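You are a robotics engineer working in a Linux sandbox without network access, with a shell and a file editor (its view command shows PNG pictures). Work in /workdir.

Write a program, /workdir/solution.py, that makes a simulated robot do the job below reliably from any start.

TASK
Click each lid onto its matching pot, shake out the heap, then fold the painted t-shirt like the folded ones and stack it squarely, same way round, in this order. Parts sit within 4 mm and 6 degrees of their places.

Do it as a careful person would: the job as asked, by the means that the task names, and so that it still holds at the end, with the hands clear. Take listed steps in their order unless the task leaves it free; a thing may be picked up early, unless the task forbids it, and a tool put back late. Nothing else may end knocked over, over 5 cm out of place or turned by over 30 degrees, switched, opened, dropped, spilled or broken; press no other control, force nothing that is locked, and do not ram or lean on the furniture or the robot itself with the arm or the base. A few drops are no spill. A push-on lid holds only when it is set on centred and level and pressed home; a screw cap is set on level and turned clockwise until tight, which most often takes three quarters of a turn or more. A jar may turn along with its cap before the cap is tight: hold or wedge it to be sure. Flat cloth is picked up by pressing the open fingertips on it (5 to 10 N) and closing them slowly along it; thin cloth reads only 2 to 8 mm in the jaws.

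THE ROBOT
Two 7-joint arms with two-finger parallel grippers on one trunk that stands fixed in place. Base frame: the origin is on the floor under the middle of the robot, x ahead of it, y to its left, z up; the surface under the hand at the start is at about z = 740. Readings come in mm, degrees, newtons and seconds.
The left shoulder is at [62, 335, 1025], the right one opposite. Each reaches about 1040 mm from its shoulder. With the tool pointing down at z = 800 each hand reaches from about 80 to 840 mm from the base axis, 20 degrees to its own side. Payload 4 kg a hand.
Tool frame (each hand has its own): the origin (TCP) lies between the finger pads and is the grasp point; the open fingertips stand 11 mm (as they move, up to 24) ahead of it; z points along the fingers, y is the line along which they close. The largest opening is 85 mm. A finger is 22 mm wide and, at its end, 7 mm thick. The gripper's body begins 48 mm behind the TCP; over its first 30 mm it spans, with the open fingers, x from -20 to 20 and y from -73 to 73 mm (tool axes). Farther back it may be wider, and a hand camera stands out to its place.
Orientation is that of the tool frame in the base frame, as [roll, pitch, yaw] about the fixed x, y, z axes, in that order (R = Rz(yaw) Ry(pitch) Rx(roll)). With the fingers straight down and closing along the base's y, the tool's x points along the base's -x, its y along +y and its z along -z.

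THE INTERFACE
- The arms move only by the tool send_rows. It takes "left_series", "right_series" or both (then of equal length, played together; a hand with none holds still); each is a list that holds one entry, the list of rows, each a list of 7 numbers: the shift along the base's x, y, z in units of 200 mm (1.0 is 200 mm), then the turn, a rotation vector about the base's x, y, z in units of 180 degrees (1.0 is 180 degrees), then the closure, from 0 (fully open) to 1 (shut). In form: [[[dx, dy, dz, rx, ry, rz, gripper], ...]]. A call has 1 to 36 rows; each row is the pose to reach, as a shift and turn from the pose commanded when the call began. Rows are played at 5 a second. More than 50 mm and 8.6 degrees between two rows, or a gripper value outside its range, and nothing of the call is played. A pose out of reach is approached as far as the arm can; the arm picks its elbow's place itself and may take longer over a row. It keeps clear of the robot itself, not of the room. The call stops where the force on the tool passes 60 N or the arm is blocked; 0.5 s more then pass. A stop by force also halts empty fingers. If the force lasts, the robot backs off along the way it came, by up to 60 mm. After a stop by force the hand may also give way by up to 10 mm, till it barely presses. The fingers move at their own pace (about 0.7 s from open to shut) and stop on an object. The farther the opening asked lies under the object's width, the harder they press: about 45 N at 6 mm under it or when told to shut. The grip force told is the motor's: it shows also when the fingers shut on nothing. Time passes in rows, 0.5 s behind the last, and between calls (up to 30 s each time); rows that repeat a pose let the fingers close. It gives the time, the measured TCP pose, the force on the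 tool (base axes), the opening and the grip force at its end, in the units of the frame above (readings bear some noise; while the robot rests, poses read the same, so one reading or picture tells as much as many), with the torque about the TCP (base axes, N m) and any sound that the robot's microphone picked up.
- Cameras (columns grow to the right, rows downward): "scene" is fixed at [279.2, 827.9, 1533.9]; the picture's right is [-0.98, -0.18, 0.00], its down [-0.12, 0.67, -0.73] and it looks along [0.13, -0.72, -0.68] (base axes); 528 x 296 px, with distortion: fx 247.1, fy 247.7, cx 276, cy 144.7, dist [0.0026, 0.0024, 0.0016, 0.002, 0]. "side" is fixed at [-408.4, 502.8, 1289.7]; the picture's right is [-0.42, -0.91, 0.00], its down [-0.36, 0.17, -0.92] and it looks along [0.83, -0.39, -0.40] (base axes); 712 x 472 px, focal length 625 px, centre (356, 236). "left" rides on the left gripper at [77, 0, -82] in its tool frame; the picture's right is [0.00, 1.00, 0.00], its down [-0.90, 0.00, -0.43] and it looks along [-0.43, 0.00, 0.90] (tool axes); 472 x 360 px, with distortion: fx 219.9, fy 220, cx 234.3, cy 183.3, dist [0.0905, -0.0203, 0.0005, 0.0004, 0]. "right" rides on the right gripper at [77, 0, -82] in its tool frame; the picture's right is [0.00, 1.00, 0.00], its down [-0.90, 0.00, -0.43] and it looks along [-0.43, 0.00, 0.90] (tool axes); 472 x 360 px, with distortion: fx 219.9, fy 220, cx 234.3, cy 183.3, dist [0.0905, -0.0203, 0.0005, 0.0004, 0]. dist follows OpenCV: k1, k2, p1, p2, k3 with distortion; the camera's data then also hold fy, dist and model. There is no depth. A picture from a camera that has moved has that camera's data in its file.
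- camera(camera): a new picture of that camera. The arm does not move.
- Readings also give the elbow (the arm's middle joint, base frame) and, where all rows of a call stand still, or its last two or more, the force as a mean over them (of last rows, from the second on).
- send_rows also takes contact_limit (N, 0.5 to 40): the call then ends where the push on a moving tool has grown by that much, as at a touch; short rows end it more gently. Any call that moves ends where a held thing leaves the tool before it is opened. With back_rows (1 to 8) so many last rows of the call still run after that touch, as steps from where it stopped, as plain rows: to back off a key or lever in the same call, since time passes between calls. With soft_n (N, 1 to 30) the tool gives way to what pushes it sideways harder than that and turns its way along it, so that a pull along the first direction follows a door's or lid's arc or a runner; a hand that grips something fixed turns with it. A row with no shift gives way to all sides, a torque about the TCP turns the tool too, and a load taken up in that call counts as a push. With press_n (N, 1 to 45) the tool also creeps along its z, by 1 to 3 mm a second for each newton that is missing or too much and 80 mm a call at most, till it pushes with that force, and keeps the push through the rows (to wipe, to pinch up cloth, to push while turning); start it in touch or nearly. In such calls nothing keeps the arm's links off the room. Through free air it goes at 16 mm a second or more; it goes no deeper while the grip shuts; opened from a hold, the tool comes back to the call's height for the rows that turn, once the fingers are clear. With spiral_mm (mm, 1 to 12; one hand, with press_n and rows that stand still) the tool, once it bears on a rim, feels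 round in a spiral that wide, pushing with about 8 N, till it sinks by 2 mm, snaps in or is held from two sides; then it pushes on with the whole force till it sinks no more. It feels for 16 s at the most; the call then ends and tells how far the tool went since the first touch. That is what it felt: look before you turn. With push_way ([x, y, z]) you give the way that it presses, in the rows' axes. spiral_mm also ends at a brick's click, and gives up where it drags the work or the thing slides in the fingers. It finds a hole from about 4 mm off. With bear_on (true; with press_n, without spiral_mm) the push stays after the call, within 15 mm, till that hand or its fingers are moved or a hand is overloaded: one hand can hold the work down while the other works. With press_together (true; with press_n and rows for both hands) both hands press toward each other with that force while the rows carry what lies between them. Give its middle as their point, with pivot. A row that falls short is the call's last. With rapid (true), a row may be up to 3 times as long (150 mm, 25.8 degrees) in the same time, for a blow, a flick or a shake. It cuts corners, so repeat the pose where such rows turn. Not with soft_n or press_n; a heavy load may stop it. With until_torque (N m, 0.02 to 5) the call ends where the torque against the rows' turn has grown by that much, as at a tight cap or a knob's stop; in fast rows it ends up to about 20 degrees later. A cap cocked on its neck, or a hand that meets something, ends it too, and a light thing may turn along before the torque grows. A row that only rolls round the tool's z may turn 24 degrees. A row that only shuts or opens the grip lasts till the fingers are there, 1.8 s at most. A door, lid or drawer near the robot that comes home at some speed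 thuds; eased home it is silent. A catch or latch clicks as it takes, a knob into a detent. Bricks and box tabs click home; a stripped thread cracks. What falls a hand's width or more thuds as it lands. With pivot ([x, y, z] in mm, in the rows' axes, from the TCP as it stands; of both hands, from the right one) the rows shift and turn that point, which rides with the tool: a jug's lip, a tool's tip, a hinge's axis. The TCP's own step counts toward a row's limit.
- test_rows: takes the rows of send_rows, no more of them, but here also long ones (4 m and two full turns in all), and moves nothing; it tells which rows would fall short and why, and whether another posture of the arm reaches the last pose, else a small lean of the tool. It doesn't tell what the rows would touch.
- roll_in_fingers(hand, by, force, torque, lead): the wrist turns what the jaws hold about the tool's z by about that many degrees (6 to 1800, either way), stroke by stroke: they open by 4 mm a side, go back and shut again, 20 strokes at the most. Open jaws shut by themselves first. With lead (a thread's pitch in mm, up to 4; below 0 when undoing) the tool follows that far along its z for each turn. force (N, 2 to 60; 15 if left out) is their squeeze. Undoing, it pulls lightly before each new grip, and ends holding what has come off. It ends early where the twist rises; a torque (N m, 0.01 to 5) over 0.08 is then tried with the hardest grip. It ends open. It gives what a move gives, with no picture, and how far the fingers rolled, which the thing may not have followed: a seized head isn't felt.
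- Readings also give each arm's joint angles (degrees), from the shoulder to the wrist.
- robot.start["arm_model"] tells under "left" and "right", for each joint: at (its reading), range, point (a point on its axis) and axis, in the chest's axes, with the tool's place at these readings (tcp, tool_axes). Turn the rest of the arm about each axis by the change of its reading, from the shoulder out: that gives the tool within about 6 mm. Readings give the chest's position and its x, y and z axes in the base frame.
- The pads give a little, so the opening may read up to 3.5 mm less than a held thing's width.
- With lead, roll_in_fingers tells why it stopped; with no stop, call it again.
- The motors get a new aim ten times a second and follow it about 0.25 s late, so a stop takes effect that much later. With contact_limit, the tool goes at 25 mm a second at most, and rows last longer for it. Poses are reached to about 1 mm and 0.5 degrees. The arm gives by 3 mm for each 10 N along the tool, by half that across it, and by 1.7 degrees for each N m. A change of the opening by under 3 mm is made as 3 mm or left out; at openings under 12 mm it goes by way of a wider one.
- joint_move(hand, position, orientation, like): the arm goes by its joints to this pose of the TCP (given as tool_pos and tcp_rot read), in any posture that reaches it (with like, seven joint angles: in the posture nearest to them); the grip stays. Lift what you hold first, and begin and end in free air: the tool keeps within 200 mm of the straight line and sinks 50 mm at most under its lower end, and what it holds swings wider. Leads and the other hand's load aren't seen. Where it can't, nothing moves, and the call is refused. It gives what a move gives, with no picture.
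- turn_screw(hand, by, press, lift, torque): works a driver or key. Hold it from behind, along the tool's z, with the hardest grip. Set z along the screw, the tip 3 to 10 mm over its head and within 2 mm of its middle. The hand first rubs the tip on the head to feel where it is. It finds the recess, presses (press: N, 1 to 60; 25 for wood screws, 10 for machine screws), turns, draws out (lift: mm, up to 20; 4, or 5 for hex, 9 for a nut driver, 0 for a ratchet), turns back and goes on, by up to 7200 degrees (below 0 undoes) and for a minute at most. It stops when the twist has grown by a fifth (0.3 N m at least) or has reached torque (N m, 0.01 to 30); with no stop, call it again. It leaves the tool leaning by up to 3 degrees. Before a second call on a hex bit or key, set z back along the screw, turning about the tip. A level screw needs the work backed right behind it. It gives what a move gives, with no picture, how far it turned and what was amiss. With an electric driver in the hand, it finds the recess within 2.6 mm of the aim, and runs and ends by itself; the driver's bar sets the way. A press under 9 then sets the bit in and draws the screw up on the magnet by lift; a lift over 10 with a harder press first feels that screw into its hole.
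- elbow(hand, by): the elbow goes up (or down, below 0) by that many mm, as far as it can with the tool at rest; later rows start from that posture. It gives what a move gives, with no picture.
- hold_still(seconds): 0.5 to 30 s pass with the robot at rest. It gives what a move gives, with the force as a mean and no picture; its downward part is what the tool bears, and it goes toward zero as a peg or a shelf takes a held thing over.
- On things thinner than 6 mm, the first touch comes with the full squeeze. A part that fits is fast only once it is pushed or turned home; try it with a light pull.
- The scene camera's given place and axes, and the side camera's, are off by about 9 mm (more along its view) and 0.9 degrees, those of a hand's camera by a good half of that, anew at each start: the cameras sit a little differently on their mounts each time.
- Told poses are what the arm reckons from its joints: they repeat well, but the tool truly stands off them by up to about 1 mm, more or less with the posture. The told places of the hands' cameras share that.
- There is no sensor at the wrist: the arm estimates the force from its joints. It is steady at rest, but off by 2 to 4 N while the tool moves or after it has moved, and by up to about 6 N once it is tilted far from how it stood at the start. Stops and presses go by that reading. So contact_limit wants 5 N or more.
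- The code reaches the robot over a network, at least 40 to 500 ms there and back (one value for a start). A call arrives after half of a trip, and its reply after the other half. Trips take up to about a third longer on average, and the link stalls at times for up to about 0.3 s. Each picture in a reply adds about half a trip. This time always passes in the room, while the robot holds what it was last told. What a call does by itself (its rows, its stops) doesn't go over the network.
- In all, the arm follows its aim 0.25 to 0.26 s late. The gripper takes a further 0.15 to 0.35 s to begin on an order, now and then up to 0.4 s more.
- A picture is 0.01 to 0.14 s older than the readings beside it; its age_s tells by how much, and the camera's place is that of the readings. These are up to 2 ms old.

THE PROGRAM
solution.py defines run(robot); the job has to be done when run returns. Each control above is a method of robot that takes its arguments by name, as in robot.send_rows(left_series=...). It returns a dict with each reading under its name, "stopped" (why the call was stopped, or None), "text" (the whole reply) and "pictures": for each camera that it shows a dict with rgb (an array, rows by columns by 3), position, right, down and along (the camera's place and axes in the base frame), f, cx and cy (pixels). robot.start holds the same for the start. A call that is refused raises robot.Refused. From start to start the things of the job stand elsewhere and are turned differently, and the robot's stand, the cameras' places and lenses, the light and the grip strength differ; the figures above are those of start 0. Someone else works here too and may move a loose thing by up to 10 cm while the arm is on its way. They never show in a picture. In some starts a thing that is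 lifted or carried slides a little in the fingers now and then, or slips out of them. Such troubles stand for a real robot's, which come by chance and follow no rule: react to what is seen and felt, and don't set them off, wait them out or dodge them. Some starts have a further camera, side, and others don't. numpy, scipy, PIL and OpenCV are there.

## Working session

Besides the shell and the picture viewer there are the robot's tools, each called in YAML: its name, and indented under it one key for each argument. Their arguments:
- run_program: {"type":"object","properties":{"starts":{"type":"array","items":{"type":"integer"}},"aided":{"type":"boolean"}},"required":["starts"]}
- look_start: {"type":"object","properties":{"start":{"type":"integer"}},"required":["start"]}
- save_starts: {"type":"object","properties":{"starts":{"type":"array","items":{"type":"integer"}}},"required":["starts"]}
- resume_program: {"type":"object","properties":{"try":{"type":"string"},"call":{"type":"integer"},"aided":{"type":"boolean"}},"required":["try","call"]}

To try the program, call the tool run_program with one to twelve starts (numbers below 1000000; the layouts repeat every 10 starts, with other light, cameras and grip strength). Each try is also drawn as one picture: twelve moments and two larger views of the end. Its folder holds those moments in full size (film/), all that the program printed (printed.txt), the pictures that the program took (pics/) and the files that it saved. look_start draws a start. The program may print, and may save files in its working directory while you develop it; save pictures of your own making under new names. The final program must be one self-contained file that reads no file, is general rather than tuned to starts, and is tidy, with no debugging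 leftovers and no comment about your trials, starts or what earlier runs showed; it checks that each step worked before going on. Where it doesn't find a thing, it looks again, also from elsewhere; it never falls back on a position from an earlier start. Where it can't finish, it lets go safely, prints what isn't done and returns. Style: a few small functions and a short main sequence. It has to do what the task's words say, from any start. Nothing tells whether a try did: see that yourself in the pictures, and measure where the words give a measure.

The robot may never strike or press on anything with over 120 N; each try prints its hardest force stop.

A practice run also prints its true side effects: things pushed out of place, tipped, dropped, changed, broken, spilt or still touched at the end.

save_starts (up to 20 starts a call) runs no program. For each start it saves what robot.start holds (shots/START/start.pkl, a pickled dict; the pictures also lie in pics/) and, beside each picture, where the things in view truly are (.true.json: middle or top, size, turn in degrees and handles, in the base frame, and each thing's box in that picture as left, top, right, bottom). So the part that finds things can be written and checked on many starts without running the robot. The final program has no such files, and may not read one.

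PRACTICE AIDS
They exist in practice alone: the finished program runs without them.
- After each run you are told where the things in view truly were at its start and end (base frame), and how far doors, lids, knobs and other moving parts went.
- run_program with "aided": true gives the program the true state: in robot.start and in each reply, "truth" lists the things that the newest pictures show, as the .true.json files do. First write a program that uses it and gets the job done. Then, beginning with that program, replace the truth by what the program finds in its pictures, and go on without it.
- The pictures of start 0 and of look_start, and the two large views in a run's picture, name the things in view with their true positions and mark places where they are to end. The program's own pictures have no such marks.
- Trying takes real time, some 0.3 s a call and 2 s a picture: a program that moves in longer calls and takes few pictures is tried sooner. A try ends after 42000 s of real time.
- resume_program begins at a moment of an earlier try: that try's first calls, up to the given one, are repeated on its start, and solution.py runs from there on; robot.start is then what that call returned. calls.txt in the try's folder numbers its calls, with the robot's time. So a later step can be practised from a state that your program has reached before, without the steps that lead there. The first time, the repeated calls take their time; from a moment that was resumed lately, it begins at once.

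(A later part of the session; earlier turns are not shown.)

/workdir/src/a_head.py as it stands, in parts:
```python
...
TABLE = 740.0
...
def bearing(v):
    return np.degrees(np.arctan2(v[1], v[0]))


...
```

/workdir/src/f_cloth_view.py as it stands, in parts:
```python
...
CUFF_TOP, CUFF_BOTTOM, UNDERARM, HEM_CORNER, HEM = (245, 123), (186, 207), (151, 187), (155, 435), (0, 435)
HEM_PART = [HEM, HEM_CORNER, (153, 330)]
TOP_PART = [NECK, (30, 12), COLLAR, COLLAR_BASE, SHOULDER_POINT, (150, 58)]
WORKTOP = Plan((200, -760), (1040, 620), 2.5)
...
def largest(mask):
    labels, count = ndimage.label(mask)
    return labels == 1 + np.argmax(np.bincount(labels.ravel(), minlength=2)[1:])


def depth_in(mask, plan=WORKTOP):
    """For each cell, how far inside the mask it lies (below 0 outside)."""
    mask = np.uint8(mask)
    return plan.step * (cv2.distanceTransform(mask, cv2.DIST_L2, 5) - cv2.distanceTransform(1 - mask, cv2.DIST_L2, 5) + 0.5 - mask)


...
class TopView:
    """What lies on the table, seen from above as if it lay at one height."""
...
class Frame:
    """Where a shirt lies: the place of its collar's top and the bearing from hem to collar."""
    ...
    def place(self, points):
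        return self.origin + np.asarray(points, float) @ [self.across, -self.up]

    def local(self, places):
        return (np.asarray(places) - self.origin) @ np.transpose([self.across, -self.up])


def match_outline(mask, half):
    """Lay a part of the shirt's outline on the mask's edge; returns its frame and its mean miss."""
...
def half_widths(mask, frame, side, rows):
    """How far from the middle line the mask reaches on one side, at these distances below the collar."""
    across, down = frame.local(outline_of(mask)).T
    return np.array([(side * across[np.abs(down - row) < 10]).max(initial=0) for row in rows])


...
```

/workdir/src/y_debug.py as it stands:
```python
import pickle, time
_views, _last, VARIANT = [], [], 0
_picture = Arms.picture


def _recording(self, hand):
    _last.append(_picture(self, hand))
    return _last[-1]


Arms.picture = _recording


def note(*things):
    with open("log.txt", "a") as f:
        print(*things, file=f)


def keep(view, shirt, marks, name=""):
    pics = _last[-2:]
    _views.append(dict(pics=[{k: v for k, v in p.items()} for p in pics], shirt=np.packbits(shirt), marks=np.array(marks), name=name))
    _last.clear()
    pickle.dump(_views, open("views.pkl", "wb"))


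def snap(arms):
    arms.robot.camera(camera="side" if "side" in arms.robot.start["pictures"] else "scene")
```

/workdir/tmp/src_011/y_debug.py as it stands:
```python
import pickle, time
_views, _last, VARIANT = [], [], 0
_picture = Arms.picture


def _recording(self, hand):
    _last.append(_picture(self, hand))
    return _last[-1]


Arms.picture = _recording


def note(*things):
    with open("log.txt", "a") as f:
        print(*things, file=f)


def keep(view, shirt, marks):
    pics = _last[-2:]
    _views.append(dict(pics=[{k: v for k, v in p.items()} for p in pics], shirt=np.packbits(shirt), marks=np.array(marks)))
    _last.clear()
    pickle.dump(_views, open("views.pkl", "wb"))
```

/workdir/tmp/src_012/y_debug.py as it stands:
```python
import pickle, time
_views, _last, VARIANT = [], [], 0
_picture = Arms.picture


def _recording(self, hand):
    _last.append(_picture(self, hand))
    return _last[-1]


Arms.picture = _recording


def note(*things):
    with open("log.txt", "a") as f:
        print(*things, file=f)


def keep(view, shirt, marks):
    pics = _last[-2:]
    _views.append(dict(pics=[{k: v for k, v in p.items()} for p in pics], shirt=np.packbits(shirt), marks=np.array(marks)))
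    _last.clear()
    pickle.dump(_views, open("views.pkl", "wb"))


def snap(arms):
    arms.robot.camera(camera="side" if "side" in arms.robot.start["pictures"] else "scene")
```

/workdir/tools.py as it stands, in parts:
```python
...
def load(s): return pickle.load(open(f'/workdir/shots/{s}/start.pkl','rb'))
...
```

View /workdir/tmp/a.png

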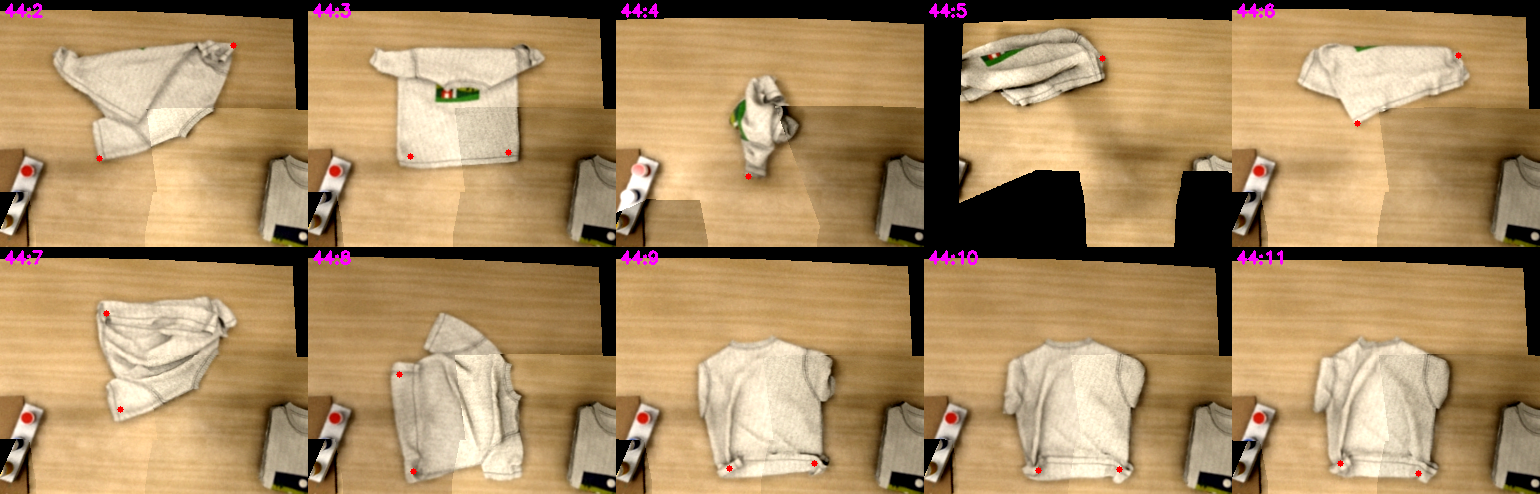

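```bash
cd /workdir; grep -h stretch runs/014*/log.txt | awk '{printf "%d:%s ",$2,$5}'; echo; cat > t5.py <<'E'
from v import *
exec(open('src/y_debug.py').read().split('_picture =')[0])
run=sys.argv[1]
for s in sys.argv[2].split(','):
    V=pickle.load(open(f'runs/{run}_start{s}/views.pkl','rb')); out=[]
    for n in ('flat','fold1','fold2'):
        k=[v for v in V if v['name']==n]
        if not k: continue
        v=k[-1]; sh=np.unpackbits(v['shirt'])[:WORKTOP.xy[...,0].size].reshape(WORKTOP.xy.shape[:2])>0
        if n=='flat':
            hem,_=match_outline(sh,HEM_PART); top,_=match_outline(sh,TOP_PART); F=Frame(top.origin,bearing(top.origin-hem.place(HEM)))
        else:
            m=v['marks']; F=Frame(m[0],bearing(m[1]-m[3]))
        for pics in (v['pics'][:1],v['pics'][1:]):
            T=TopView(pics,TABLE+(3 if n=='flat' else 9)); M=T.things&(depth_in(sh)>-20); M=largest(M)
            ink=F.local(WORKTOP.xy[T.printed&M&(depth_in(sh)>10)]); ink=ink[(ink[:,1]>165)&(ink[:,1]<280)]; lo,hi=np.percentile(ink[:,0],[0.5,99.5])
            c=(lo+hi)/2; rows=np.array([60,235,400]) if pics[0]['hand']=='left' else np.array([235,400])
            out.append(f"{n}/{pics[0]['hand'][0]} c{c:+.0f} w{hi-lo:.0f} L{(half_widths(M,F,1,rows)-c).round().astype(int).tolist()} R{(half_widths(M,F,-1,rows)+c).round().astype(int).tolist()}")
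    print(s); [print('   ',' | '.join(out[i:i+2])) for i in range(0,len(out),2)]
E
python3 t5.py 014 40,41,42,43,46,48,50,51
```

```text
202:True 206:False 201:True 202:True 205:True 217:True 198:True 166:True 125:True 199:True 203:True 211:True 173:True 165:True 187:True 203:True 163:True 186:False 203:False 198:True 200:True 201:True 
40
    flat/l c+0 w111 L[173, 161, 153] R[180, 165, 0] | flat/r c+1 w113 L[162, 154] R[159, 156]
    fold1/l c-7 w110 L[172, 163, 158] R[98, 101, -7] | fold1/r c-4 w103 L[162, 152] R[101, 104]
    fold2/l c+11 w107 L[89, 84, 89] R[96, 99, 11] | fold2/r c+15 w101 L[80, 88] R[102, 105]
41
    flat/l c-0 w110 L[186, 158, 151] R[187, 162, 0] | flat/r c+1 w112 L[160, 155] R[158, 153]
    fold1/l c-2 w110 L[172, 158, 148] R[100, 103, -2] | fold1/r c-1 w103 L[157, 147] R[106, 103]
    fold2/l c+22 w105 L[75, 73, 78] R[107, 112, 22] | fold2/r c+24 w107 L[74, 77] R[114, 111]
42
    flat/l c-1 w115 L[180, 160, 155] R[185, 163, -1] | flat/r c+0 w113 L[159, 156] R[162, 156]
    fold1/l c+0 w108 L[171, 156, 151] R[105, 94, 0] | fold1/r c+4 w95 L[150, 147] R[98, 100]
    fold2/l c+7 w107 L[93, 89, 92] R[102, 99, 7] | fold2/r c+10 w100 L[87, 96] R[100, 112]
43
    flat/l c-6 w115 L[182, 163, 158] R[188, 160, -6] | flat/r c-3 w115 L[163, 158] R[157, 149]
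    fold1/l c-9 w113 L[176, 164, 154] R[89, 89, -9] | fold1/r c-9 w109 L[161, 154] R[89, 96]
    fold2/l c-1 w110 L[98, 97, 102] R[90, 88, -1] | fold2/r c+4 w110 L[93, 99] R[90, 96]
46
    flat/l c+3 w110 L[178, 160, 154] R[199, 160, 3] | flat/r c+6 w110 L[162, 154] R[158, 161]
    fold1/l c-7 w115 L[171, 160, 157] R[104, 100, -7] | fold1/r c-4 w105 L[157, 151] R[100, 106]
    fold2/l c+17 w110 L[87, 87, 90] R[103, 100, 17] | fold2/r c+23 w108 L[82, 86] R[106, 109]
48
    flat/l c-1 w113 L[193, 161, 157] R[182, 159, -1] | flat/r c+0 w110 L[165, 158] R[160, 154]
    fold1/l c-7 w110 L[192, 160, 156] R[98, 90, -7] | fold1/r c-7 w105 L[163, 156] R[90, 97]
    fold2/l c+16 w110 L[95, 93, 98] R[100, 98, 16] | fold2/r c+18 w110 L[95, 101] R[98, 100]
50
    flat/l c-4 w112 L[182, 162, 159] R[178, 159, -4] | flat/r c-1 w112 L[169, 161] R[158, 156]
    fold1/l c-14 w113 L[175, 162, 156] R[85, 84, -14] | fold1/r c-11 w108 L[164, 156] R[81, 92]
    fold2/l c-15 w102 L[115, 112, 117] R[71, 76, -15] | fold2/r c-8 w101 L[106, 116] R[77, 92]
51
    flat/l c-1 w110 L[170, 161, 152] R[181, 159, 3] | flat/r c-0 w112 L[165, 153] R[158, 150]
    fold1/l c-10 w115 L[166, 163, 151] R[89, 90, -8] | fold1/r c-10 w108 L[162, 150] R[89, 100]
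    fold2/l c+5 w110 L[103, 102, 100] R[87, 93, 5] | fold2/r c+10 w115 L[98, 97] R[95, 103]
```

```bash
cd /workdir && ls runs && wc -l src/*.py && cat mk.sh m_all.py m_x.py && cat src/a_head.py src/b_arms.py
```

```text
002_start6
003_start0
004_start0
005_start2
005_start8
005_start9
006_start2
006_start8
006_start9
007_start0
007_start1
007_start2
007_start3
007_start4
007_start5
007_start6
007_start7
007_start8
007_start9
008_start0
008_start2
008_start9
009_start0
010_start10
010_start11
010_start12
010_start13
010_start14
010_start15
010_start16
010_start17
010_start18
010_start19
011_start20
011_start21
011_start22
011_start23
011_start24
011_start25
011_start26
011_start27
011_start28
011_start29
012_start30
012_start31
012_start32
012_start33
012_start34
012_start35
012_start36
012_start37
012_start38
012_start39
014_start40
014_start41
014_start42
014_start43
014_start44
014_start45
014_start46
014_start47
014_start48
014_start49
014_start50
014_start51
  122 src/a_head.py
   93 src/b_arms.py
   82 src/c_pics.py
  114 src/d_discs.py
  191 src/e_lids.py
  117 src/f_cloth_view.py
  103 src/g_cloth_moves.py
  201 src/h_spread.py
  172 src/i_fold.py
    3 src/y_choice.py
   29 src/y_debug.py
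 1227 total
#!/bin/sh
# usage: mk.sh mainfile
cd /workdir; cat src/[a-y]_*.py $1 > solution.py; python -c "import ast;ast.parse(open('solution.py').read())"; wc -l solution.py
def run(robot):
    global VARIANT
    VARIANT = int(abs(robot.start["left_tool_pos"][0]) * 10) % 8
    note("variant", VARIANT)
    arms = Arms(robot)
    arms.unwind(LEFT, view_of(LEFT, np.array([470, 450, TABLE]), 450))
    arms.unwind(RIGHT, PARKED[RIGHT])
    lids, pots = survey_paints(arms)
    paints = [*lids.values(), *pots.values()]
    try:
        cap_pots(arms, lids, pots)
    except Trouble as trouble:
        print(trouble)
        arms.travel({LEFT: PARKED[LEFT]})
    try:
        bench = Bench(arms, paints + [*lids.values()])
        pickle.dump((arms.mounts, vars(bench)), open("cal.pkl", "wb"))
        fold_and_stack(arms, bench, spread_shirt(arms, bench))
    except Trouble as trouble:
        print(trouble)
def run(robot):
    global VARIANT
    VARIANT = CHOICE.get(round(robot.start["left_tool_pos"][0] + robot.start["pictures"]["scene"]["position"][0], 1), 0)
    note("variant", VARIANT)
    arms = Arms(robot)
    arms.unwind(LEFT, view_of(LEFT, np.array([470, 450, TABLE]), 450))
    arms.unwind(RIGHT, PARKED[RIGHT])
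    lids, pots = survey_paints(arms)
    paints = [*lids.values(), *pots.values()]
    try:
        bench = Bench(arms, paints)
        pickle.dump((arms.mounts, vars(bench)), open("cal.pkl", "wb"))
        fold_and_stack(arms, bench, spread_shirt(arms, bench))
    except Trouble as trouble:
        print(trouble)
"""Cap the paint pots, shake out the t-shirt, fold it and stack it on the pile.

Lengths are in mm and angles in degrees, in the base frame. A hand's pose is the array
[x, y, z, yaw, lean_x, lean_y, gap]: the tool points down, is turned by yaw (at 0 its
camera is on the far side and it closes along y), then leans to point toward (lean_x, lean_y).
"""
from contextlib import suppress

import cv2
import numpy as np
from scipy import ndimage
from scipy.optimize import least_squares
from scipy.spatial.transform import Rotation

TABLE = 740.0
LEFT, RIGHT = HANDS = ("left", "right")
SHOULDER = {LEFT: np.array([62.0, 335.0, 1025.0]), RIGHT: np.array([62.0, -335.0, 1025.0])}
UPPER_ARM, FOREARM, WRIST_BACK, WRIST_RANGE, WRIST_BEND = 421.0, 314.0, 310.0, (256.0, 700.0), 106.0
CAMERA_IN_TOOL = np.array([77.0, 0.0, -82.0])
OPEN = 85.0


class Trouble(Exception):
    """A step did not work."""


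# ---------------------------------------------------------------- geometry

def unit(v):
    return np.asarray(v, float) / max(np.linalg.norm(v), 1e-9)


def heading(degrees):
    return np.array([np.cos(np.radians(degrees)), np.sin(np.radians(degrees))])


def bearing(v):
    return np.degrees(np.arctan2(v[1], v[0]))


def turned(points, degrees):
    c, s = heading(degrees)
    return np.asarray(points, float) @ np.array([[c, s], [-s, c]])


def nearest_turn(degrees, wanted, period=360):
    return wanted + (degrees - wanted + period / 2) % period - period / 2


def tilt(lean):
    return Rotation.from_rotvec([lean[1], -lean[0], 0], degrees=True)


def attitude(yaw, lean):
    return tilt(lean) * Rotation.from_euler("xz", [180, yaw], degrees=True)


def pose(place, yaw=0.0, lean=(0, 0), gap=OPEN):
    return np.array([*place, yaw, *lean, gap], float)


def pose_of(place, rotation, gap):
    way = rotation.apply([0, 0, 1.0])
    lean = unit(way[:2]) * np.degrees(np.arccos(np.clip(-way[2], -1, 1)))
    return pose(place, bearing((tilt(lean).inv() * rotation).apply([1.0, 0, 0])), lean, gap)


def but(old, by=(0, 0, 0), **changes):
    """A pose like `old`, shifted and with the named entries replaced."""
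    entries = dict(x=0, y=1, z=2, xy=slice(0, 2), yaw=3, lean=slice(4, 6), gap=6)
    new = old.copy()
    for name, value in changes.items():
        new[entries[name]] = value
    new[:3] += by
    return new


def pointing(lean):
    down, level = heading(np.hypot(*lean))
    return np.r_[level * unit(lean), -down]


def tip_ahead(gap):
    """How far the fingertips stand ahead of the TCP at this opening."""
    return np.sqrt(57 ** 2 - (gap / 2 - 5) ** 2) - 32.6


def overreach(hand, place, lean):
    """By how much the wrist would be too far out or too bent (above 0), or too near the shoulder (below 0)."""
    way = pointing(lean)
    wrist = place - WRIST_BACK * way - SHOULDER[hand]
    reach = np.linalg.norm(wrist)
    droop = np.arccos(np.clip((reach ** 2 + FOREARM ** 2 - UPPER_ARM ** 2) / (2 * reach * FOREARM), -1, 1))
    slope = np.arcsin(wrist[2] / reach) - droop
    bend = np.degrees(np.arccos(np.clip(way @ np.r_[np.cos(slope) * unit(wrist[:2]), np.sin(slope)], -1, 1)))
    return reach - np.clip(reach, *WRIST_RANGE) + 4 * max(0, bend - WRIST_BEND)


def reachable_lean(hand, place, lean=(0, 0)):
    """The lean nearest to the wanted one that keeps the wrist within easy reach."""
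    lean, outward = np.array(lean, float), unit((place - SHOULDER[hand])[:2])
    for _ in range(60):
        excess = overreach(hand, place, lean)
        if abs(excess) < 1 or np.hypot(*lean) > 90:
            break
        lean += outward * np.clip(excess / 8, -5, 5)
    return lean


def reachable(hand, goal):
    return but(goal, lean=reachable_lean(hand, goal[:3], goal[4:6]))


def view_of(hand, target, distance, yaw=0.0, lean=(0, 0)):
    """A pose that shows the target in the part of the picture that the fingers leave free."""
    for _ in range(3):
        turn = attitude(yaw, lean)
        place = target - turn.apply(distance * np.array([-0.18, 0, 0.983]) + CAMERA_IN_TOOL)
        lean = reachable_lean(hand, place, lean)
    return pose(place, yaw, lean)


# ---------------------------------------------------------------- the arms

class Arms:
    """Moves the hands through poses and takes their pictures."""

    def __init__(self, robot):
        self.robot, self.readings = robot, robot.start
        self.grip = {hand: OPEN if self.gap(hand) > 80 else 0.0 for hand in HANDS}
        self.heard = []
        self.mounts = {hand: np.zeros(6) for hand in HANDS}

    def gap(self, hand):
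        return self.readings[hand + "_finger_gap"]

    def rotation(self, hand):
        return Rotation.from_euler("xyz", self.readings[hand + "_tcp_rot"], degrees=True)

    def at(self, hand):
        return pose_of(self.readings[hand + "_tool_pos"], self.rotation(hand), self.grip[hand])

    def play(self, rows, **options):
        """Send poses as rows, 36 to a call; returns why the robot stopped, or None."""
        for first in range(0, len(next(iter(rows.values()))), 36):
            series = {}
            for hand, poses in rows.items():
                place, undo, poses = self.at(hand)[:3], self.rotation(hand).inv(), poses[first:first + 36]
                series[hand + "_series"] = [[np.r_[(p[:3] - place) / 200, (attitude(p[3], p[4:6]) * undo).as_rotvec() / np.pi,
                                                   1 - p[6] / OPEN].tolist() for p in poses]]
                self.grip[hand] = poses[-1][6]
            self.readings = self.robot.send_rows(**series, **options)
            self.heard += [line for line in self.readings["text"].splitlines() if line.startswith("heard")]
            if self.readings["stopped"]:
                return self.readings["stopped"]

    def move(self, ways, step=45, **options):
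        """Lead each hand through its poses, the hands in step, by at most `step` mm a row."""
        ways = {hand: [self.at(hand)] + [reachable(hand, p) for p in np.atleast_2d(way)] for hand, way in ways.items()}
        legs, rapid = max(map(len, ways.values())) - 1, bool(np.max(step) > 45)
        rows = {hand: [] for hand in ways}
        for leg, pace in enumerate(np.broadcast_to(step, legs)):
            ends = {hand: (way[min(leg, len(way) - 1)], way[min(leg + 1, len(way) - 1)]) for hand, way in ways.items()}
            count = max(max(np.linalg.norm((b - a)[:3]) / pace, np.linalg.norm((b - a)[3:6]) / (16 if rapid else 5.5), 1)
                        for a, b in ends.values())
            for hand, (a, b) in ends.items():
                rows[hand] += [reachable(hand, but(p, gap=b[6])) for p in np.linspace(a, b, int(np.ceil(count)) + 1)[1:]]
        stop = self.play(rows, rapid=rapid, **options)
        if not options:
            self.settle({hand: way[-1] for hand, way in ways.items()}, stop)
        return stop

    def settle(self, goals, stop):
        """Make up what a hand that started under load fell short by; anything worse is trouble."""
        missed = max(np.linalg.norm(self.at(hand)[:3] - goal[:3]) for hand, goal in goals.items())
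        if stop or missed > 45:
            raise Trouble(f"a hand did not get where it was sent: {stop or 'out of reach'} {missed} {goals}")
        if missed > 10:
            note("short", missed, goals)
            self.play({hand: [goal] for hand, goal in goals.items()}, rapid=True)

    def raise_elbow(self, hand):
        """Bring an elbow that has swung out back over the line from shoulder to wrist."""
        now = self.at(hand)
        sideways = unit(np.cross([0, 0, 1], now[:3] - WRIST_BACK * pointing(now[4:6]) - SHOULDER[hand]))
        swing = (self.readings[hand + "_elbow"] - SHOULDER[hand]) @ sideways
        note("elbow", hand, round(swing), self.readings[hand + "_elbow"], now.round().tolist(), self.readings[hand + "_joint angles"])
        if abs(swing) > 130 or (hand == RIGHT and swing < -55):
            self.readings = self.robot.elbow(hand=hand, by=200)
            note("raised", self.readings[hand + "_elbow"], self.readings["t"])

    def travel(self, ways, clear=TABLE + 190):
        """Go quickly to a pose, over everything that stands on the table."""
        detours = {}
        for hand, goal in ways.items():
            self.raise_elbow(hand)
            start = self.at(hand)
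            detours[hand] = [but(start, z=max(start[2], clear)), but(goal, z=max(goal[2], clear)), goal]
        self.move(detours, step=90)

    def unwind(self, hand, goal):
        """Go to a pose in the posture that leaves the wrist free to turn both ways."""
        self.readings = self.robot.joint_move(hand=hand, position=goal[:3].tolist(), like=[0, 25, 0, 75, 0, 60, 0],
                                              orientation=attitude(goal[3], goal[4:6]).as_euler("xyz", degrees=True).tolist())

    def picture(self, hand):
        self.robot.hold_still(seconds=0.5)
        picture = self.robot.camera(camera=hand)["pictures"][hand]
        return remounted(dict(picture, hand=hand, gap=self.gap(hand)), self.mounts[hand])

    def look(self, hand, target, distance, yaw=0.0, lean=(0, 0), clear=TABLE + 190):
        self.travel({hand: view_of(hand, target, distance, yaw, lean)}, clear)
        return self.picture(hand)
```

```bash
cd /workdir && cat src/f_cloth_view.py src/g_cloth_moves.py
```

```text
# ---------------------------------------------------------------- seeing cloth

# Half the outline of the flat shirt: across from its middle line, and down from the collar's top.
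NECK, COLLAR, COLLAR_BASE, SHOULDER_POINT = (0, 16), (50, 0), (56, 16), (132, 46)
CUFF_TOP, CUFF_BOTTOM, UNDERARM, HEM_CORNER, HEM = (245, 123), (186, 207), (151, 187), (155, 435), (0, 435)
HEM_PART = [HEM, HEM_CORNER, (153, 330)]
TOP_PART = [NECK, (30, 12), COLLAR, COLLAR_BASE, SHOULDER_POINT, (150, 58)]
WORKTOP = Plan((200, -760), (1040, 620), 2.5)


def disk(mm, plan=WORKTOP):
    return cv2.getStructuringElement(cv2.MORPH_ELLIPSE, (2 * round(mm / plan.step) + 1,) * 2)


def largest(mask):
    labels, count = ndimage.label(mask)
    return labels == 1 + np.argmax(np.bincount(labels.ravel(), minlength=2)[1:])


def depth_in(mask, plan=WORKTOP):
    """For each cell, how far inside the mask it lies (below 0 outside)."""
    mask = np.uint8(mask)
    return plan.step * (cv2.distanceTransform(mask, cv2.DIST_L2, 5) - cv2.distanceTransform(1 - mask, cv2.DIST_L2, 5) + 0.5 - mask)


def tints(picture):
    """How much warmer, and how much greener, than the bare table each pixel is."""
    logs = np.log(cv2.GaussianBlur(without_fingers(picture, picture["rgb"]), (0, 0), 0.6) + 4)
    warmth, green = logs[..., 0] - logs[..., 2], logs[..., 1] - logs[..., ::2].mean(2)
    table = Plan((330, -480), (980, 480), 10)
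    warm_values, green_values = table.of(picture, warmth, TABLE), table.of(picture, green, TABLE)
    wood = warm_values > np.nanpercentile(warm_values, 80) - 0.1
    return warmth - np.median(warm_values[wood]), green - np.median(green_values[wood])


class TopView:
    """What lies on the table, seen from above as if it lay at one height."""

    def __init__(self, pictures, z=TABLE + 3):
        maps = np.array([[WORKTOP.of(picture, tint, z) for tint in tints(picture)] for picture in pictures])
        (warmth, green), (count, _) = mean_of_views(maps)
        self.seen, self.printed = count > 0, (green > 0.13) | (warmth < -0.55)
        surely = cv2.dilate(cv2.morphologyEx(np.uint8(warmth < -0.165), cv2.MORPH_OPEN, disk(3)), disk(8)) > 0
        pale = (warmth < -0.12) & surely | self.printed | (green < -0.15)
        table = np.argwhere(largest(cv2.morphologyEx(np.uint8(self.seen & ~pale), cv2.MORPH_OPEN, disk(10))))
        self.table = cv2.fillConvexPoly(np.zeros(pale.shape, np.uint8), cv2.convexHull(table[:, ::-1].astype(np.int32)), 1)
        pale = cv2.morphologyEx(np.uint8(pale) & cv2.erode(self.table, disk(12)), cv2.MORPH_CLOSE, disk(3))
        self.things = cv2.morphologyEx(np.uint8(ndimage.binary_fill_holes(pale)), cv2.MORPH_OPEN, disk(5)) > 0


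def outline_of(mask):
    return WORKTOP.place(max(cv2.findContours(np.uint8(mask), cv2.RETR_EXTERNAL, cv2.CHAIN_APPROX_NONE)[0], key=len)[:, 0, ::-1])


def both_sides(half):
    """Points every 5 mm along a half outline and its mirror image, and their normals."""
    half = np.array(half, float)
    legs = [np.linspace(a, b, max(2, int(np.linalg.norm(b - a) / 5)), endpoint=False) for a, b in zip(half, half[1:])]
    points = np.vstack(legs)
    normals = np.vstack([[turned(unit(leg[1] - leg[0]), 90)] * len(leg) for leg in legs])
    normals *= np.sign(normals[0] @ (points[0] - [0, 220]))
    return np.vstack([points, points * [-1, 1]]), np.vstack([normals, normals * [-1, 1]])


class Frame:
    """Where a shirt lies: the place of its collar's top and the bearing from hem to collar."""

    def __init__(self, origin, bearing_up):
        self.origin, self.bearing = np.array(origin, float), bearing_up
        self.up, self.across = heading(bearing_up), heading(bearing_up + 90)

    def place(self, points):
        return self.origin + np.asarray(points, float) @ [self.across, -self.up]

    def local(self, places):
        return (np.asarray(places) - self.origin) @ np.transpose([self.across, -self.up])


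def match_outline(mask, half):
    """Lay a part of the shirt's outline on the mask's edge; returns its frame and its mean miss."""
    depth, edge = depth_in(mask), outline_of(mask)
    points, normals = both_sides(half)

    def misses(x):
        frame = Frame(x[:2], x[2])
        inner, outer = (WORKTOP.at(depth, frame.place((points + side * normals) * [x[3], 1])) for side in (-6, 6))
        return np.r_[(inner + outer) / 2, (inner - outer - 12) / 2]

    guesses = []
    for i in range(0, len(edge), 3):
        along = bearing(edge[(i + 22) % len(edge)] - edge[i - 22])
        for up in (along - 90, along + 90):
            guesses.append(np.r_[edge[i] + half[0][1] * heading(up), up, 0.97])
    guesses.sort(key=lambda x: np.minimum(np.abs(misses(x)), 25).mean())
    bounds = [-np.inf] * 3 + [0.86], [np.inf] * 3 + [1.03]
    fit = min((least_squares(misses, x, bounds=bounds, x_scale=[3, 3, 1, 0.02], loss="soft_l1", f_scale=3, ftol=1e-3)
               for x in guesses[:8]), key=lambda f: f.cost)
    return Frame(fit.x[:2], nearest_turn(fit.x[2], 0)), 2 * np.abs(fit.fun).mean()


def half_widths(mask, frame, side, rows):
    """How far from the middle line the mask reaches on one side, at these distances below the collar."""
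    across, down = frame.local(outline_of(mask)).T
    return np.array([(side * across[np.abs(down - row) < 10]).max(initial=0) for row in rows])


def ends_of(mask, frame):
    """How far below the frame's origin the mask begins and ends, near the middle line."""
    across, down = frame.local(outline_of(mask)).T
    down = down[np.abs(across) < 75]
    return down.min(initial=np.inf), down.max(initial=-np.inf)


def area(mask):
    return mask.sum() * WORKTOP.step ** 2


# ---------------------------------------------------------------- handling cloth

SIDE = {LEFT: 1, RIGHT: -1}
OTHER = {LEFT: RIGHT, RIGHT: LEFT}
PINCH_GAP = 36.0
HAND_CORNERS = np.array([[x, side * y, z] for x, y, z in ((100, 45, -85), (0, 62, -40), (0, 48, -250), (-48, 0, -250)) for side in (-1, 1)])


def pinch_pose(hand, place, yaw, slant=0, z=TABLE, gap=PINCH_GAP):
    """Both open fingertips on the cloth, the tool leaning across them by the slant, or as nearly as it reaches."""
    for lean in sorted(range(-48, 49, 2), key=lambda lean: abs(lean - slant)):
        tip = attitude(yaw, lean * heading(yaw)).apply([np.clip(-lean, -9, 9), 0, tip_ahead(gap)])
        goal = pose([*place, z] - tip, yaw, lean * heading(yaw), gap)
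        if abs(overreach(hand, goal[:3], goal[4:6])) < 1:
            return goal


def easy_pinch(hand, place, closing, wall):
    """A pinch that closes along this bearing, as nearly as reach and the wall allow."""
    def cost(goal):
        room = (goal[:3] + attitude(goal[3], goal[4:6]).apply(HAND_CORNERS))[:, 1].min() - wall
        awkward = max(0, abs(goal[3] - bearing(place - SHOULDER[hand][:2])) - 135)
        return (0.5 * abs(nearest_turn(goal[3] + 90 - closing, 0, 180)) + np.hypot(*goal[4:6]) + 0.02 * abs(goal[3] - 15 * SIDE[hand])
                + awkward + 2 * max(0, 20 - room))

    yaws = nearest_turn(closing, 0, 15) + np.arange(-120, 121, 15)
    goals = [pinch_pose(hand, place, yaw, slant) for yaw in yaws for slant in (-24, -12, 0, 12, 24)]
    return min((goal for goal in goals if goal is not None), key=cost, default=None)


def check_held(arms, hands):
    if not all(arms.grip[hand] == 0 and arms.gap(hand) > 1.2 for hand in hands):
        raise Trouble("the cloth is not in the fingers")


def jaw_rows(start, gaps, still):
    """Poses in which the fingertips stay level and the finger on the side `still` stays in its place."""
    return [but(start, gap=gap, by=np.r_[(start[6] - gap) / 2 * np.asarray(still, float), 0]
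                - (tip_ahead(gap) - tip_ahead(start[6])) * pointing(start[4:6])) for gap in gaps]


def pinch(arms, goals, still=(0, 0), force=7):
    """Press the open fingertips on the cloth and close them along it."""
    if any(goal is None for goal in goals.values()):
        raise Trouble("the shirt is out of reach")
    if list(goals) == [RIGHT] and goals[RIGHT][1] < -300:
        arms.travel({RIGHT: but(goals[RIGHT], y=-150, z=TABLE + 250)})  # turning the hand swings the elbow: do it away from the wall
    arms.travel({hand: but(goal, by=(0, 0, 50)) for hand, goal in goals.items()}, TABLE + 150)
    arms.move({hand: [but(goal, by=(0, 0, 20)), but(goal, by=(0, 0, 8))] for hand, goal in goals.items()}, step=30)
    gap = max(goal[6] for goal in goals.values())
    gaps = [gap] * 2 + [*np.linspace(gap, 0, int(gap / 8) + 1)]
    arms.play({hand: jaw_rows(arms.at(hand), gaps, still) for hand in goals}, press_n=force, push_way=[0, 0, -1])
    note("pinch", arms.readings["t"], *[(h, g.round().tolist(), (arms.at(h) - g)[:3].round(1).tolist(), arms.gap(h), arms.readings[h + "_force"]) for h, g in goals.items()], arms.readings["stopped"])
    snap(arms)
    check_held(arms, goals)


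def let_go(arms, hands, outward=(0, 0), sweep=0):
    """Open the fingers outward, push the pinched ridge over by the sweep and lift clear."""
    opening = {hand: jaw_rows(arms.at(hand), (12, 24, PINCH_GAP, PINCH_GAP), -np.asarray(outward)) for hand in hands}
    over = sweep * np.asarray(outward)
    arms.move({hand: rows + [but(rows[-1], by=(*over, 0)), but(rows[-1], by=(*over, 70))] for hand, rows in opening.items()}, step=[12] * 5 + [45])


def shake(arms, hands):
    swings = [(0, 0, 70), (0, 0, -50)] * 2 + [(-60, 0, 0), (50, 0, 0), (-50, 0, 0), (0, 0, 0), (0, 0, 0)]
    arms.play({hand: [reachable(hand, but(arms.at(hand), by=by)) for by in swings] for hand in hands}, rapid=True)
    note("shaken", arms.readings["t"], [arms.gap(h) for h in hands])
    snap(arms)
    check_held(arms, hands)


def hang(arms, places, height):
    """Lift what the hands hold until it hangs free under these places."""
    turn = 90 - bearing(arms.at(LEFT) - arms.at(RIGHT))
    yaws = {hand: np.clip(arms.at(hand)[3] + turn, -110, 110) if len(places) == 2 else 0 for hand in places}
    arms.move({hand: [but(arms.at(hand), by=(0, 0, 130)), pose([*place, height], yaws[hand], (20, 0), 0)]
               for hand, place in places.items()}, step=[45, 60])


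def lay(arms, ends, way, length, z=TABLE + 35, drag=1.2):
    """Let hanging cloth touch the table and draw it out flat, the hands ending over these places."""
    back = np.r_[-drag * length * heading(way), length]
    low = {hand: pose([*end, z], arms.at(hand)[3], (0, 0), 0) for hand, end in ends.items()}
    arms.move({hand: [but(goal, by=back + [0, 0, 15]), but(goal, by=back), goal] for hand, goal in low.items()}, step=[60, 10, 42])
    note("laid", arms.readings["t"], [arms.gap(h) for h in ends])
    snap(arms)


def put_down(arms, place):
    """Lay whatever the hands still hold on the table near this place, and let go."""
    holding = [hand for hand in HANDS if arms.grip[hand] == 0 and arms.gap(hand) > 1.2]
    for hand in holding:
        arms.move({hand: but(arms.at(hand), by=(0, 0, 60))})
    if len(holding) == 1:
        arms.travel({OTHER[holding[0]]: PARKED[OTHER[holding[0]]]})
        hang(arms, {holding[0]: place}, TABLE + 540)
        lay(arms, {holding[0]: place + [80, 0]}, 0, 450, z=TABLE + 70, drag=0.4)
    elif holding:
        arms.move({hand: but(arms.at(hand), z=TABLE + 90) for hand in HANDS})
    let_go(arms, HANDS)
```

```bash
cd /workdir && cat src/h_spread.py
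```

```text
# ---------------------------------------------------------------- the bench

def overhead(hand, x, y, z=1290, lean=25):
    """The pose that has the camera over this place; with a lean of 25 it looks straight down."""
    return reachable(hand, pose([x, y, z] - attitude(0, (lean, 0)).apply(CAMERA_IN_TOOL), 0, (lean, 0)))


def look_down(arms, places):
    arms.travel({hand: overhead(hand, *place) for hand, place in places.items()})
    return [arms.picture(hand) for hand in places]


def folded_in(view):
    """The most rectangular thing of a folded shirt's size that shows a print, or None."""
    labels, count = ndimage.label(cv2.morphologyEx(np.uint8(view.things), cv2.MORPH_OPEN, disk(25)))
    best, found = 0.84, None
    for mask in (labels == k + 1 for k in range(count)):
        sides = cv2.minAreaRect(np.float32(outline_of(mask)))[1]
        fill = area(mask) / max(np.prod(sides), 1)
        if fill > best and 150 < min(sides) and max(sides) < 290 and area(mask & view.printed) > 300:
            best, found = fill, mask
    return found


class Bench:
    """What stands on the table besides the shirt, and where there is room to work."""

    def __init__(self, arms, paints):
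        self.paints = np.min([np.linalg.norm(WORKTOP.xy - disc.centre[:2], axis=2) for disc in paints], 0) < 55
        for x, y in ((540, -300), (440, -120), (620, -200)):
            view = TopView(look_down(arms, {RIGHT: (x, y, 1290, 0)}), TABLE + 40)
            if (pile := folded_in(view)) is not None:
                break
        else:
            raise Trouble("the pile is not to be seen")
        self.pile_place, self.pile = WORKTOP.xy[pile].mean(0), depth_in(pile) > -25
        self.wall = WORKTOP.xy[view.table > 0][:, 1].min() - 15
        left_limit, right_limit = min(disc.centre[1] for disc in paints) - 35, WORKTOP.xy[pile][:, 1].max()
        self.middle = min((left_limit + right_limit) / 2, max(right_limit + 200, 20))
        note("bench", self.middle, self.wall, self.pile_place)

    def look_for_shirt(self, arms, places):
        """A top view from these places, and the shirt's mask in it."""
        for places in (places, {LEFT: (620, 300), RIGHT: (620, -300)}):
            view = TopView(look_down(arms, places))
            shirt = largest(cv2.morphologyEx(np.uint8(view.things & ~self.paints & ~self.pile), cv2.MORPH_OPEN, disk(8)))
            if area(shirt) > 20000:
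                return view, shirt
        raise Trouble("the shirt is not to be seen")

    def look(self, arms):
        return self.look_for_shirt(arms, {LEFT: (500, self.middle + 160), RIGHT: (540, self.middle - 160, 1280, 0)})


# ---------------------------------------------------------------- spreading the shirt

def pinch_tips(arms, bench, shirt, tips):
    """Pinch the cloth just inside these tips of its outline; farther in where that catches too little."""
    for inset in (27, 42, 55):
        goals = {}
        for hand, tip in tips.items():
            inward = unit(WORKTOP.xy[shirt & (np.linalg.norm(WORKTOP.xy - tip, axis=2) < 2 * inset)].mean(0) - tip)
            goals[hand] = easy_pinch(hand, tip + inset * inward, bearing(inward), bench.wall)
        with suppress(Trouble):
            pinch(arms, goals)
        tips = {hand: tip for hand, tip in tips.items() if arms.grip[hand] or arms.gap(hand) < 2.2}
        if not tips:
            return
        let_go(arms, tips)
    raise Trouble("the fingers do not catch the cloth")


def outlying_tip(shirt, bench, hand):
    """The tip that sticks out farthest, of those that are easy to get at."""
    edge, middle = outline_of(shirt), WORKTOP.xy[shirt].mean(0)
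    stretch = np.linalg.norm(edge - SHOULDER[hand][:2], axis=1)
    merit = np.linalg.norm(edge - middle, axis=1) - 0.5 * np.maximum(stretch - 700, 0) - 2 * np.maximum(bench.wall + 35 - edge[:, 1], 0)
    return edge[np.argmax(merit)]


def take_far_tip(arms, bench, holder):
    """Shake what one hand holds, trail it over the table and take its farthest tip with the other."""
    free, side = OTHER[holder], SIDE[holder]
    arms.travel({free: overhead(free, 520, -side * 330, 1200, 15)})
    hang(arms, {holder: (660, side * 150)}, TABLE + 540)
    shake(arms, [holder])
    lay(arms, {holder: (730, side * 290)}, side * 90, 450, z=TABLE + 70, drag=1.1)
    view, shirt = bench.look_for_shirt(arms, {free: (540, -side * 140, 1200)})
    edge = outline_of(shirt)
    spans = np.linalg.norm(edge - arms.at(holder)[:2], axis=1) * (side * edge[:, 1] < 200)
    keep(view, shirt, [edge[np.argmax(spans)]])
    pinch_tips(arms, bench, shirt, {free: edge[np.argmax(spans)]})


def shake_out(arms, bench, way, length, end_x, slack=0):
    """Lift the shirt with both hands, pull it taut, shake it and lay it out along x."""
    half = np.linalg.norm(arms.at(LEFT)[:3] - arms.at(RIGHT)[:3]) / 2
    hang(arms, {hand: (620, bench.middle + SIDE[hand] * (half - 5)) for hand in HANDS}, TABLE + length + 90)
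    if slack:
        stop = arms.move({hand: but(arms.at(hand), by=(0, SIDE[hand] * slack, 0)) for hand in HANDS}, step=10, contact_limit=5)
        note("stretch", half, [arms.at(h)[1] for h in HANDS], bool(stop), [arms.readings[h + "_force"] for h in HANDS])
        half = (arms.at(LEFT)[1] - arms.at(RIGHT)[1]) / 2 - 4
    shake(arms, HANDS)
    lay(arms, {hand: (end_x, bench.middle + SIDE[hand] * half) for hand in HANDS}, way, length)


def lay_by_tips(arms, bench):
    shake_out(arms, bench, 0, 340, 780, slack=40)
    let_go(arms, HANDS)


def open_heap(arms, bench, place):
    """Open the shirt, however it lies, by an outlying tip and the tip farthest from that."""
    hand = LEFT if place[1] > 0 else RIGHT
    arms.travel({OTHER[hand]: PARKED[OTHER[hand]]})
    view, shirt = bench.look_for_shirt(arms, {hand: (np.clip(place[0] - 150, 480, 600), np.clip(place[1], -330, 330))})
    tip = outlying_tip(shirt, bench, hand)
    keep(view, shirt, [tip])
    pinch_tips(arms, bench, shirt, {hand: tip})
    take_far_tip(arms, bench, hand)
    lay_by_tips(arms, bench)


def open_diagonal(arms, bench, shirt):
    """A shirt that was laid out by a cuff and a hem corner shows its other cuff as a sharp corner toward the robot."""
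    edge = outline_of(shirt)
    bluntness = WORKTOP.at(cv2.filter2D(np.float32(shirt), -1, disk(45) / disk(45).sum()), edge)
    cuff = edge[np.argmin(edge[:, 0] + 400 * bluntness + 1000 * (edge[:, 0] > edge[:, 0].min() + 80))]
    other = edge[np.argmax(np.linalg.norm(edge - cuff, axis=1))]
    keep(None, shirt, [cuff, other])
    pinch_tips(arms, bench, shirt, dict(zip(HANDS, sorted([cuff, other], key=lambda tip: -tip[1]))))
    lay_by_tips(arms, bench)


def swap_sides(arms, bench, shirt, hem):
    """Take a cuff with the hand of the other side, so that the shirt comes to lie the other way round."""
    edge = outline_of(shirt)
    across, down = hem.local(edge).T
    cuffs = sorted((edge[np.argmax(side * across * (down < 260))] for side in (-1, 1)), key=lambda cuff: cuff[1])
    hand, cuff = min(zip(HANDS, cuffs), key=lambda c: np.linalg.norm(c[1] - SHOULDER[c[0]][:2]))
    keep(None, shirt, [cuff])
    arms.travel({OTHER[hand]: PARKED[OTHER[hand]]})
    pinch_tips(arms, bench, shirt, {hand: cuff})
    take_far_tip(arms, bench, hand)
    lay_by_tips(arms, bench)


def hem_corners(shirt, hem):
    """Places just inside the hem's corners, the left one first."""
    edge, places = outline_of(shirt), []
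    for side in (-1, 1):
        near = edge[np.argsort(np.linalg.norm(edge - hem.place(np.array(HEM_CORNER) * [side, 1]), axis=1))[:30]]
        places.append(near[np.argmax(hem.local(near) @ [side, 1])] + 18 * hem.up - 26 * side * hem.across)
    return sorted(places, key=lambda place: -place[1])


def lay_by_hem(arms, bench, hem, corners):
    """Lay the shirt out from its hem, which ends toward the robot."""
    pinch(arms, {hand: easy_pinch(hand, corner, hem.bearing + 90, bench.wall) for hand, corner in zip(HANDS, corners)})
    shake_out(arms, bench, 180, 440, 365)
    let_go(arms, HANDS)


def flat_frame(shirt, hem):
    """The shirt's frame if it lies flat from hem to collar, with the collar away from the robot; else None."""
    top, miss = match_outline(shirt, TOP_PART)
    spine = top.origin - hem.place(HEM)
    note("flat?", round(miss, 1), top.origin.round(), round(top.bearing), np.linalg.norm(spine).round(), round(bearing(spine)))
    if miss < 5 and abs(np.linalg.norm(spine) - HEM[1]) < 25 and abs(bearing(spine)) < 15 and abs(top.bearing - bearing(spine)) < 12:
        return Frame(top.origin, bearing(spine))


def spread_shirt(arms, bench):
    """Shake the shirt out till it lies flat and face up; returns its frame."""
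    by_tips = 0
    for _ in range(10):
        view, shirt = bench.look(arms)
        hem, miss = match_outline(shirt, HEM_PART) if area(shirt) > 70000 else (None, np.inf)
        flat = miss < 5 and flat_frame(shirt, hem)
        note("view", arms.readings["t"], "hem", round(miss, 1), hem and (hem.origin.round(), round(hem.bearing)), area(view.printed & shirt), area(shirt))
        if flat and area(view.printed & shirt) > 1200:
            keep(view, shirt, [flat.origin], "flat")
            return flat
        by_tips = (by_tips + 1) % 4 if miss > 5 else 0
        try:
            if flat:
                swap_sides(arms, bench, shirt, hem)
            elif miss < 5:
                keep(view, shirt, hem_corners(shirt, hem))
                lay_by_hem(arms, bench, hem, hem_corners(shirt, hem))
            elif by_tips > 1 and area(shirt) > 55000:
                open_diagonal(arms, bench, shirt)
            else:
                open_heap(arms, bench, WORKTOP.xy[shirt].mean(0))
        except Trouble as trouble:
            note("trouble", trouble)
            put_down(arms, np.array([600, bench.middle]))
            by_tips = 0
    raise Trouble("the shirt does not come to lie flat")
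```

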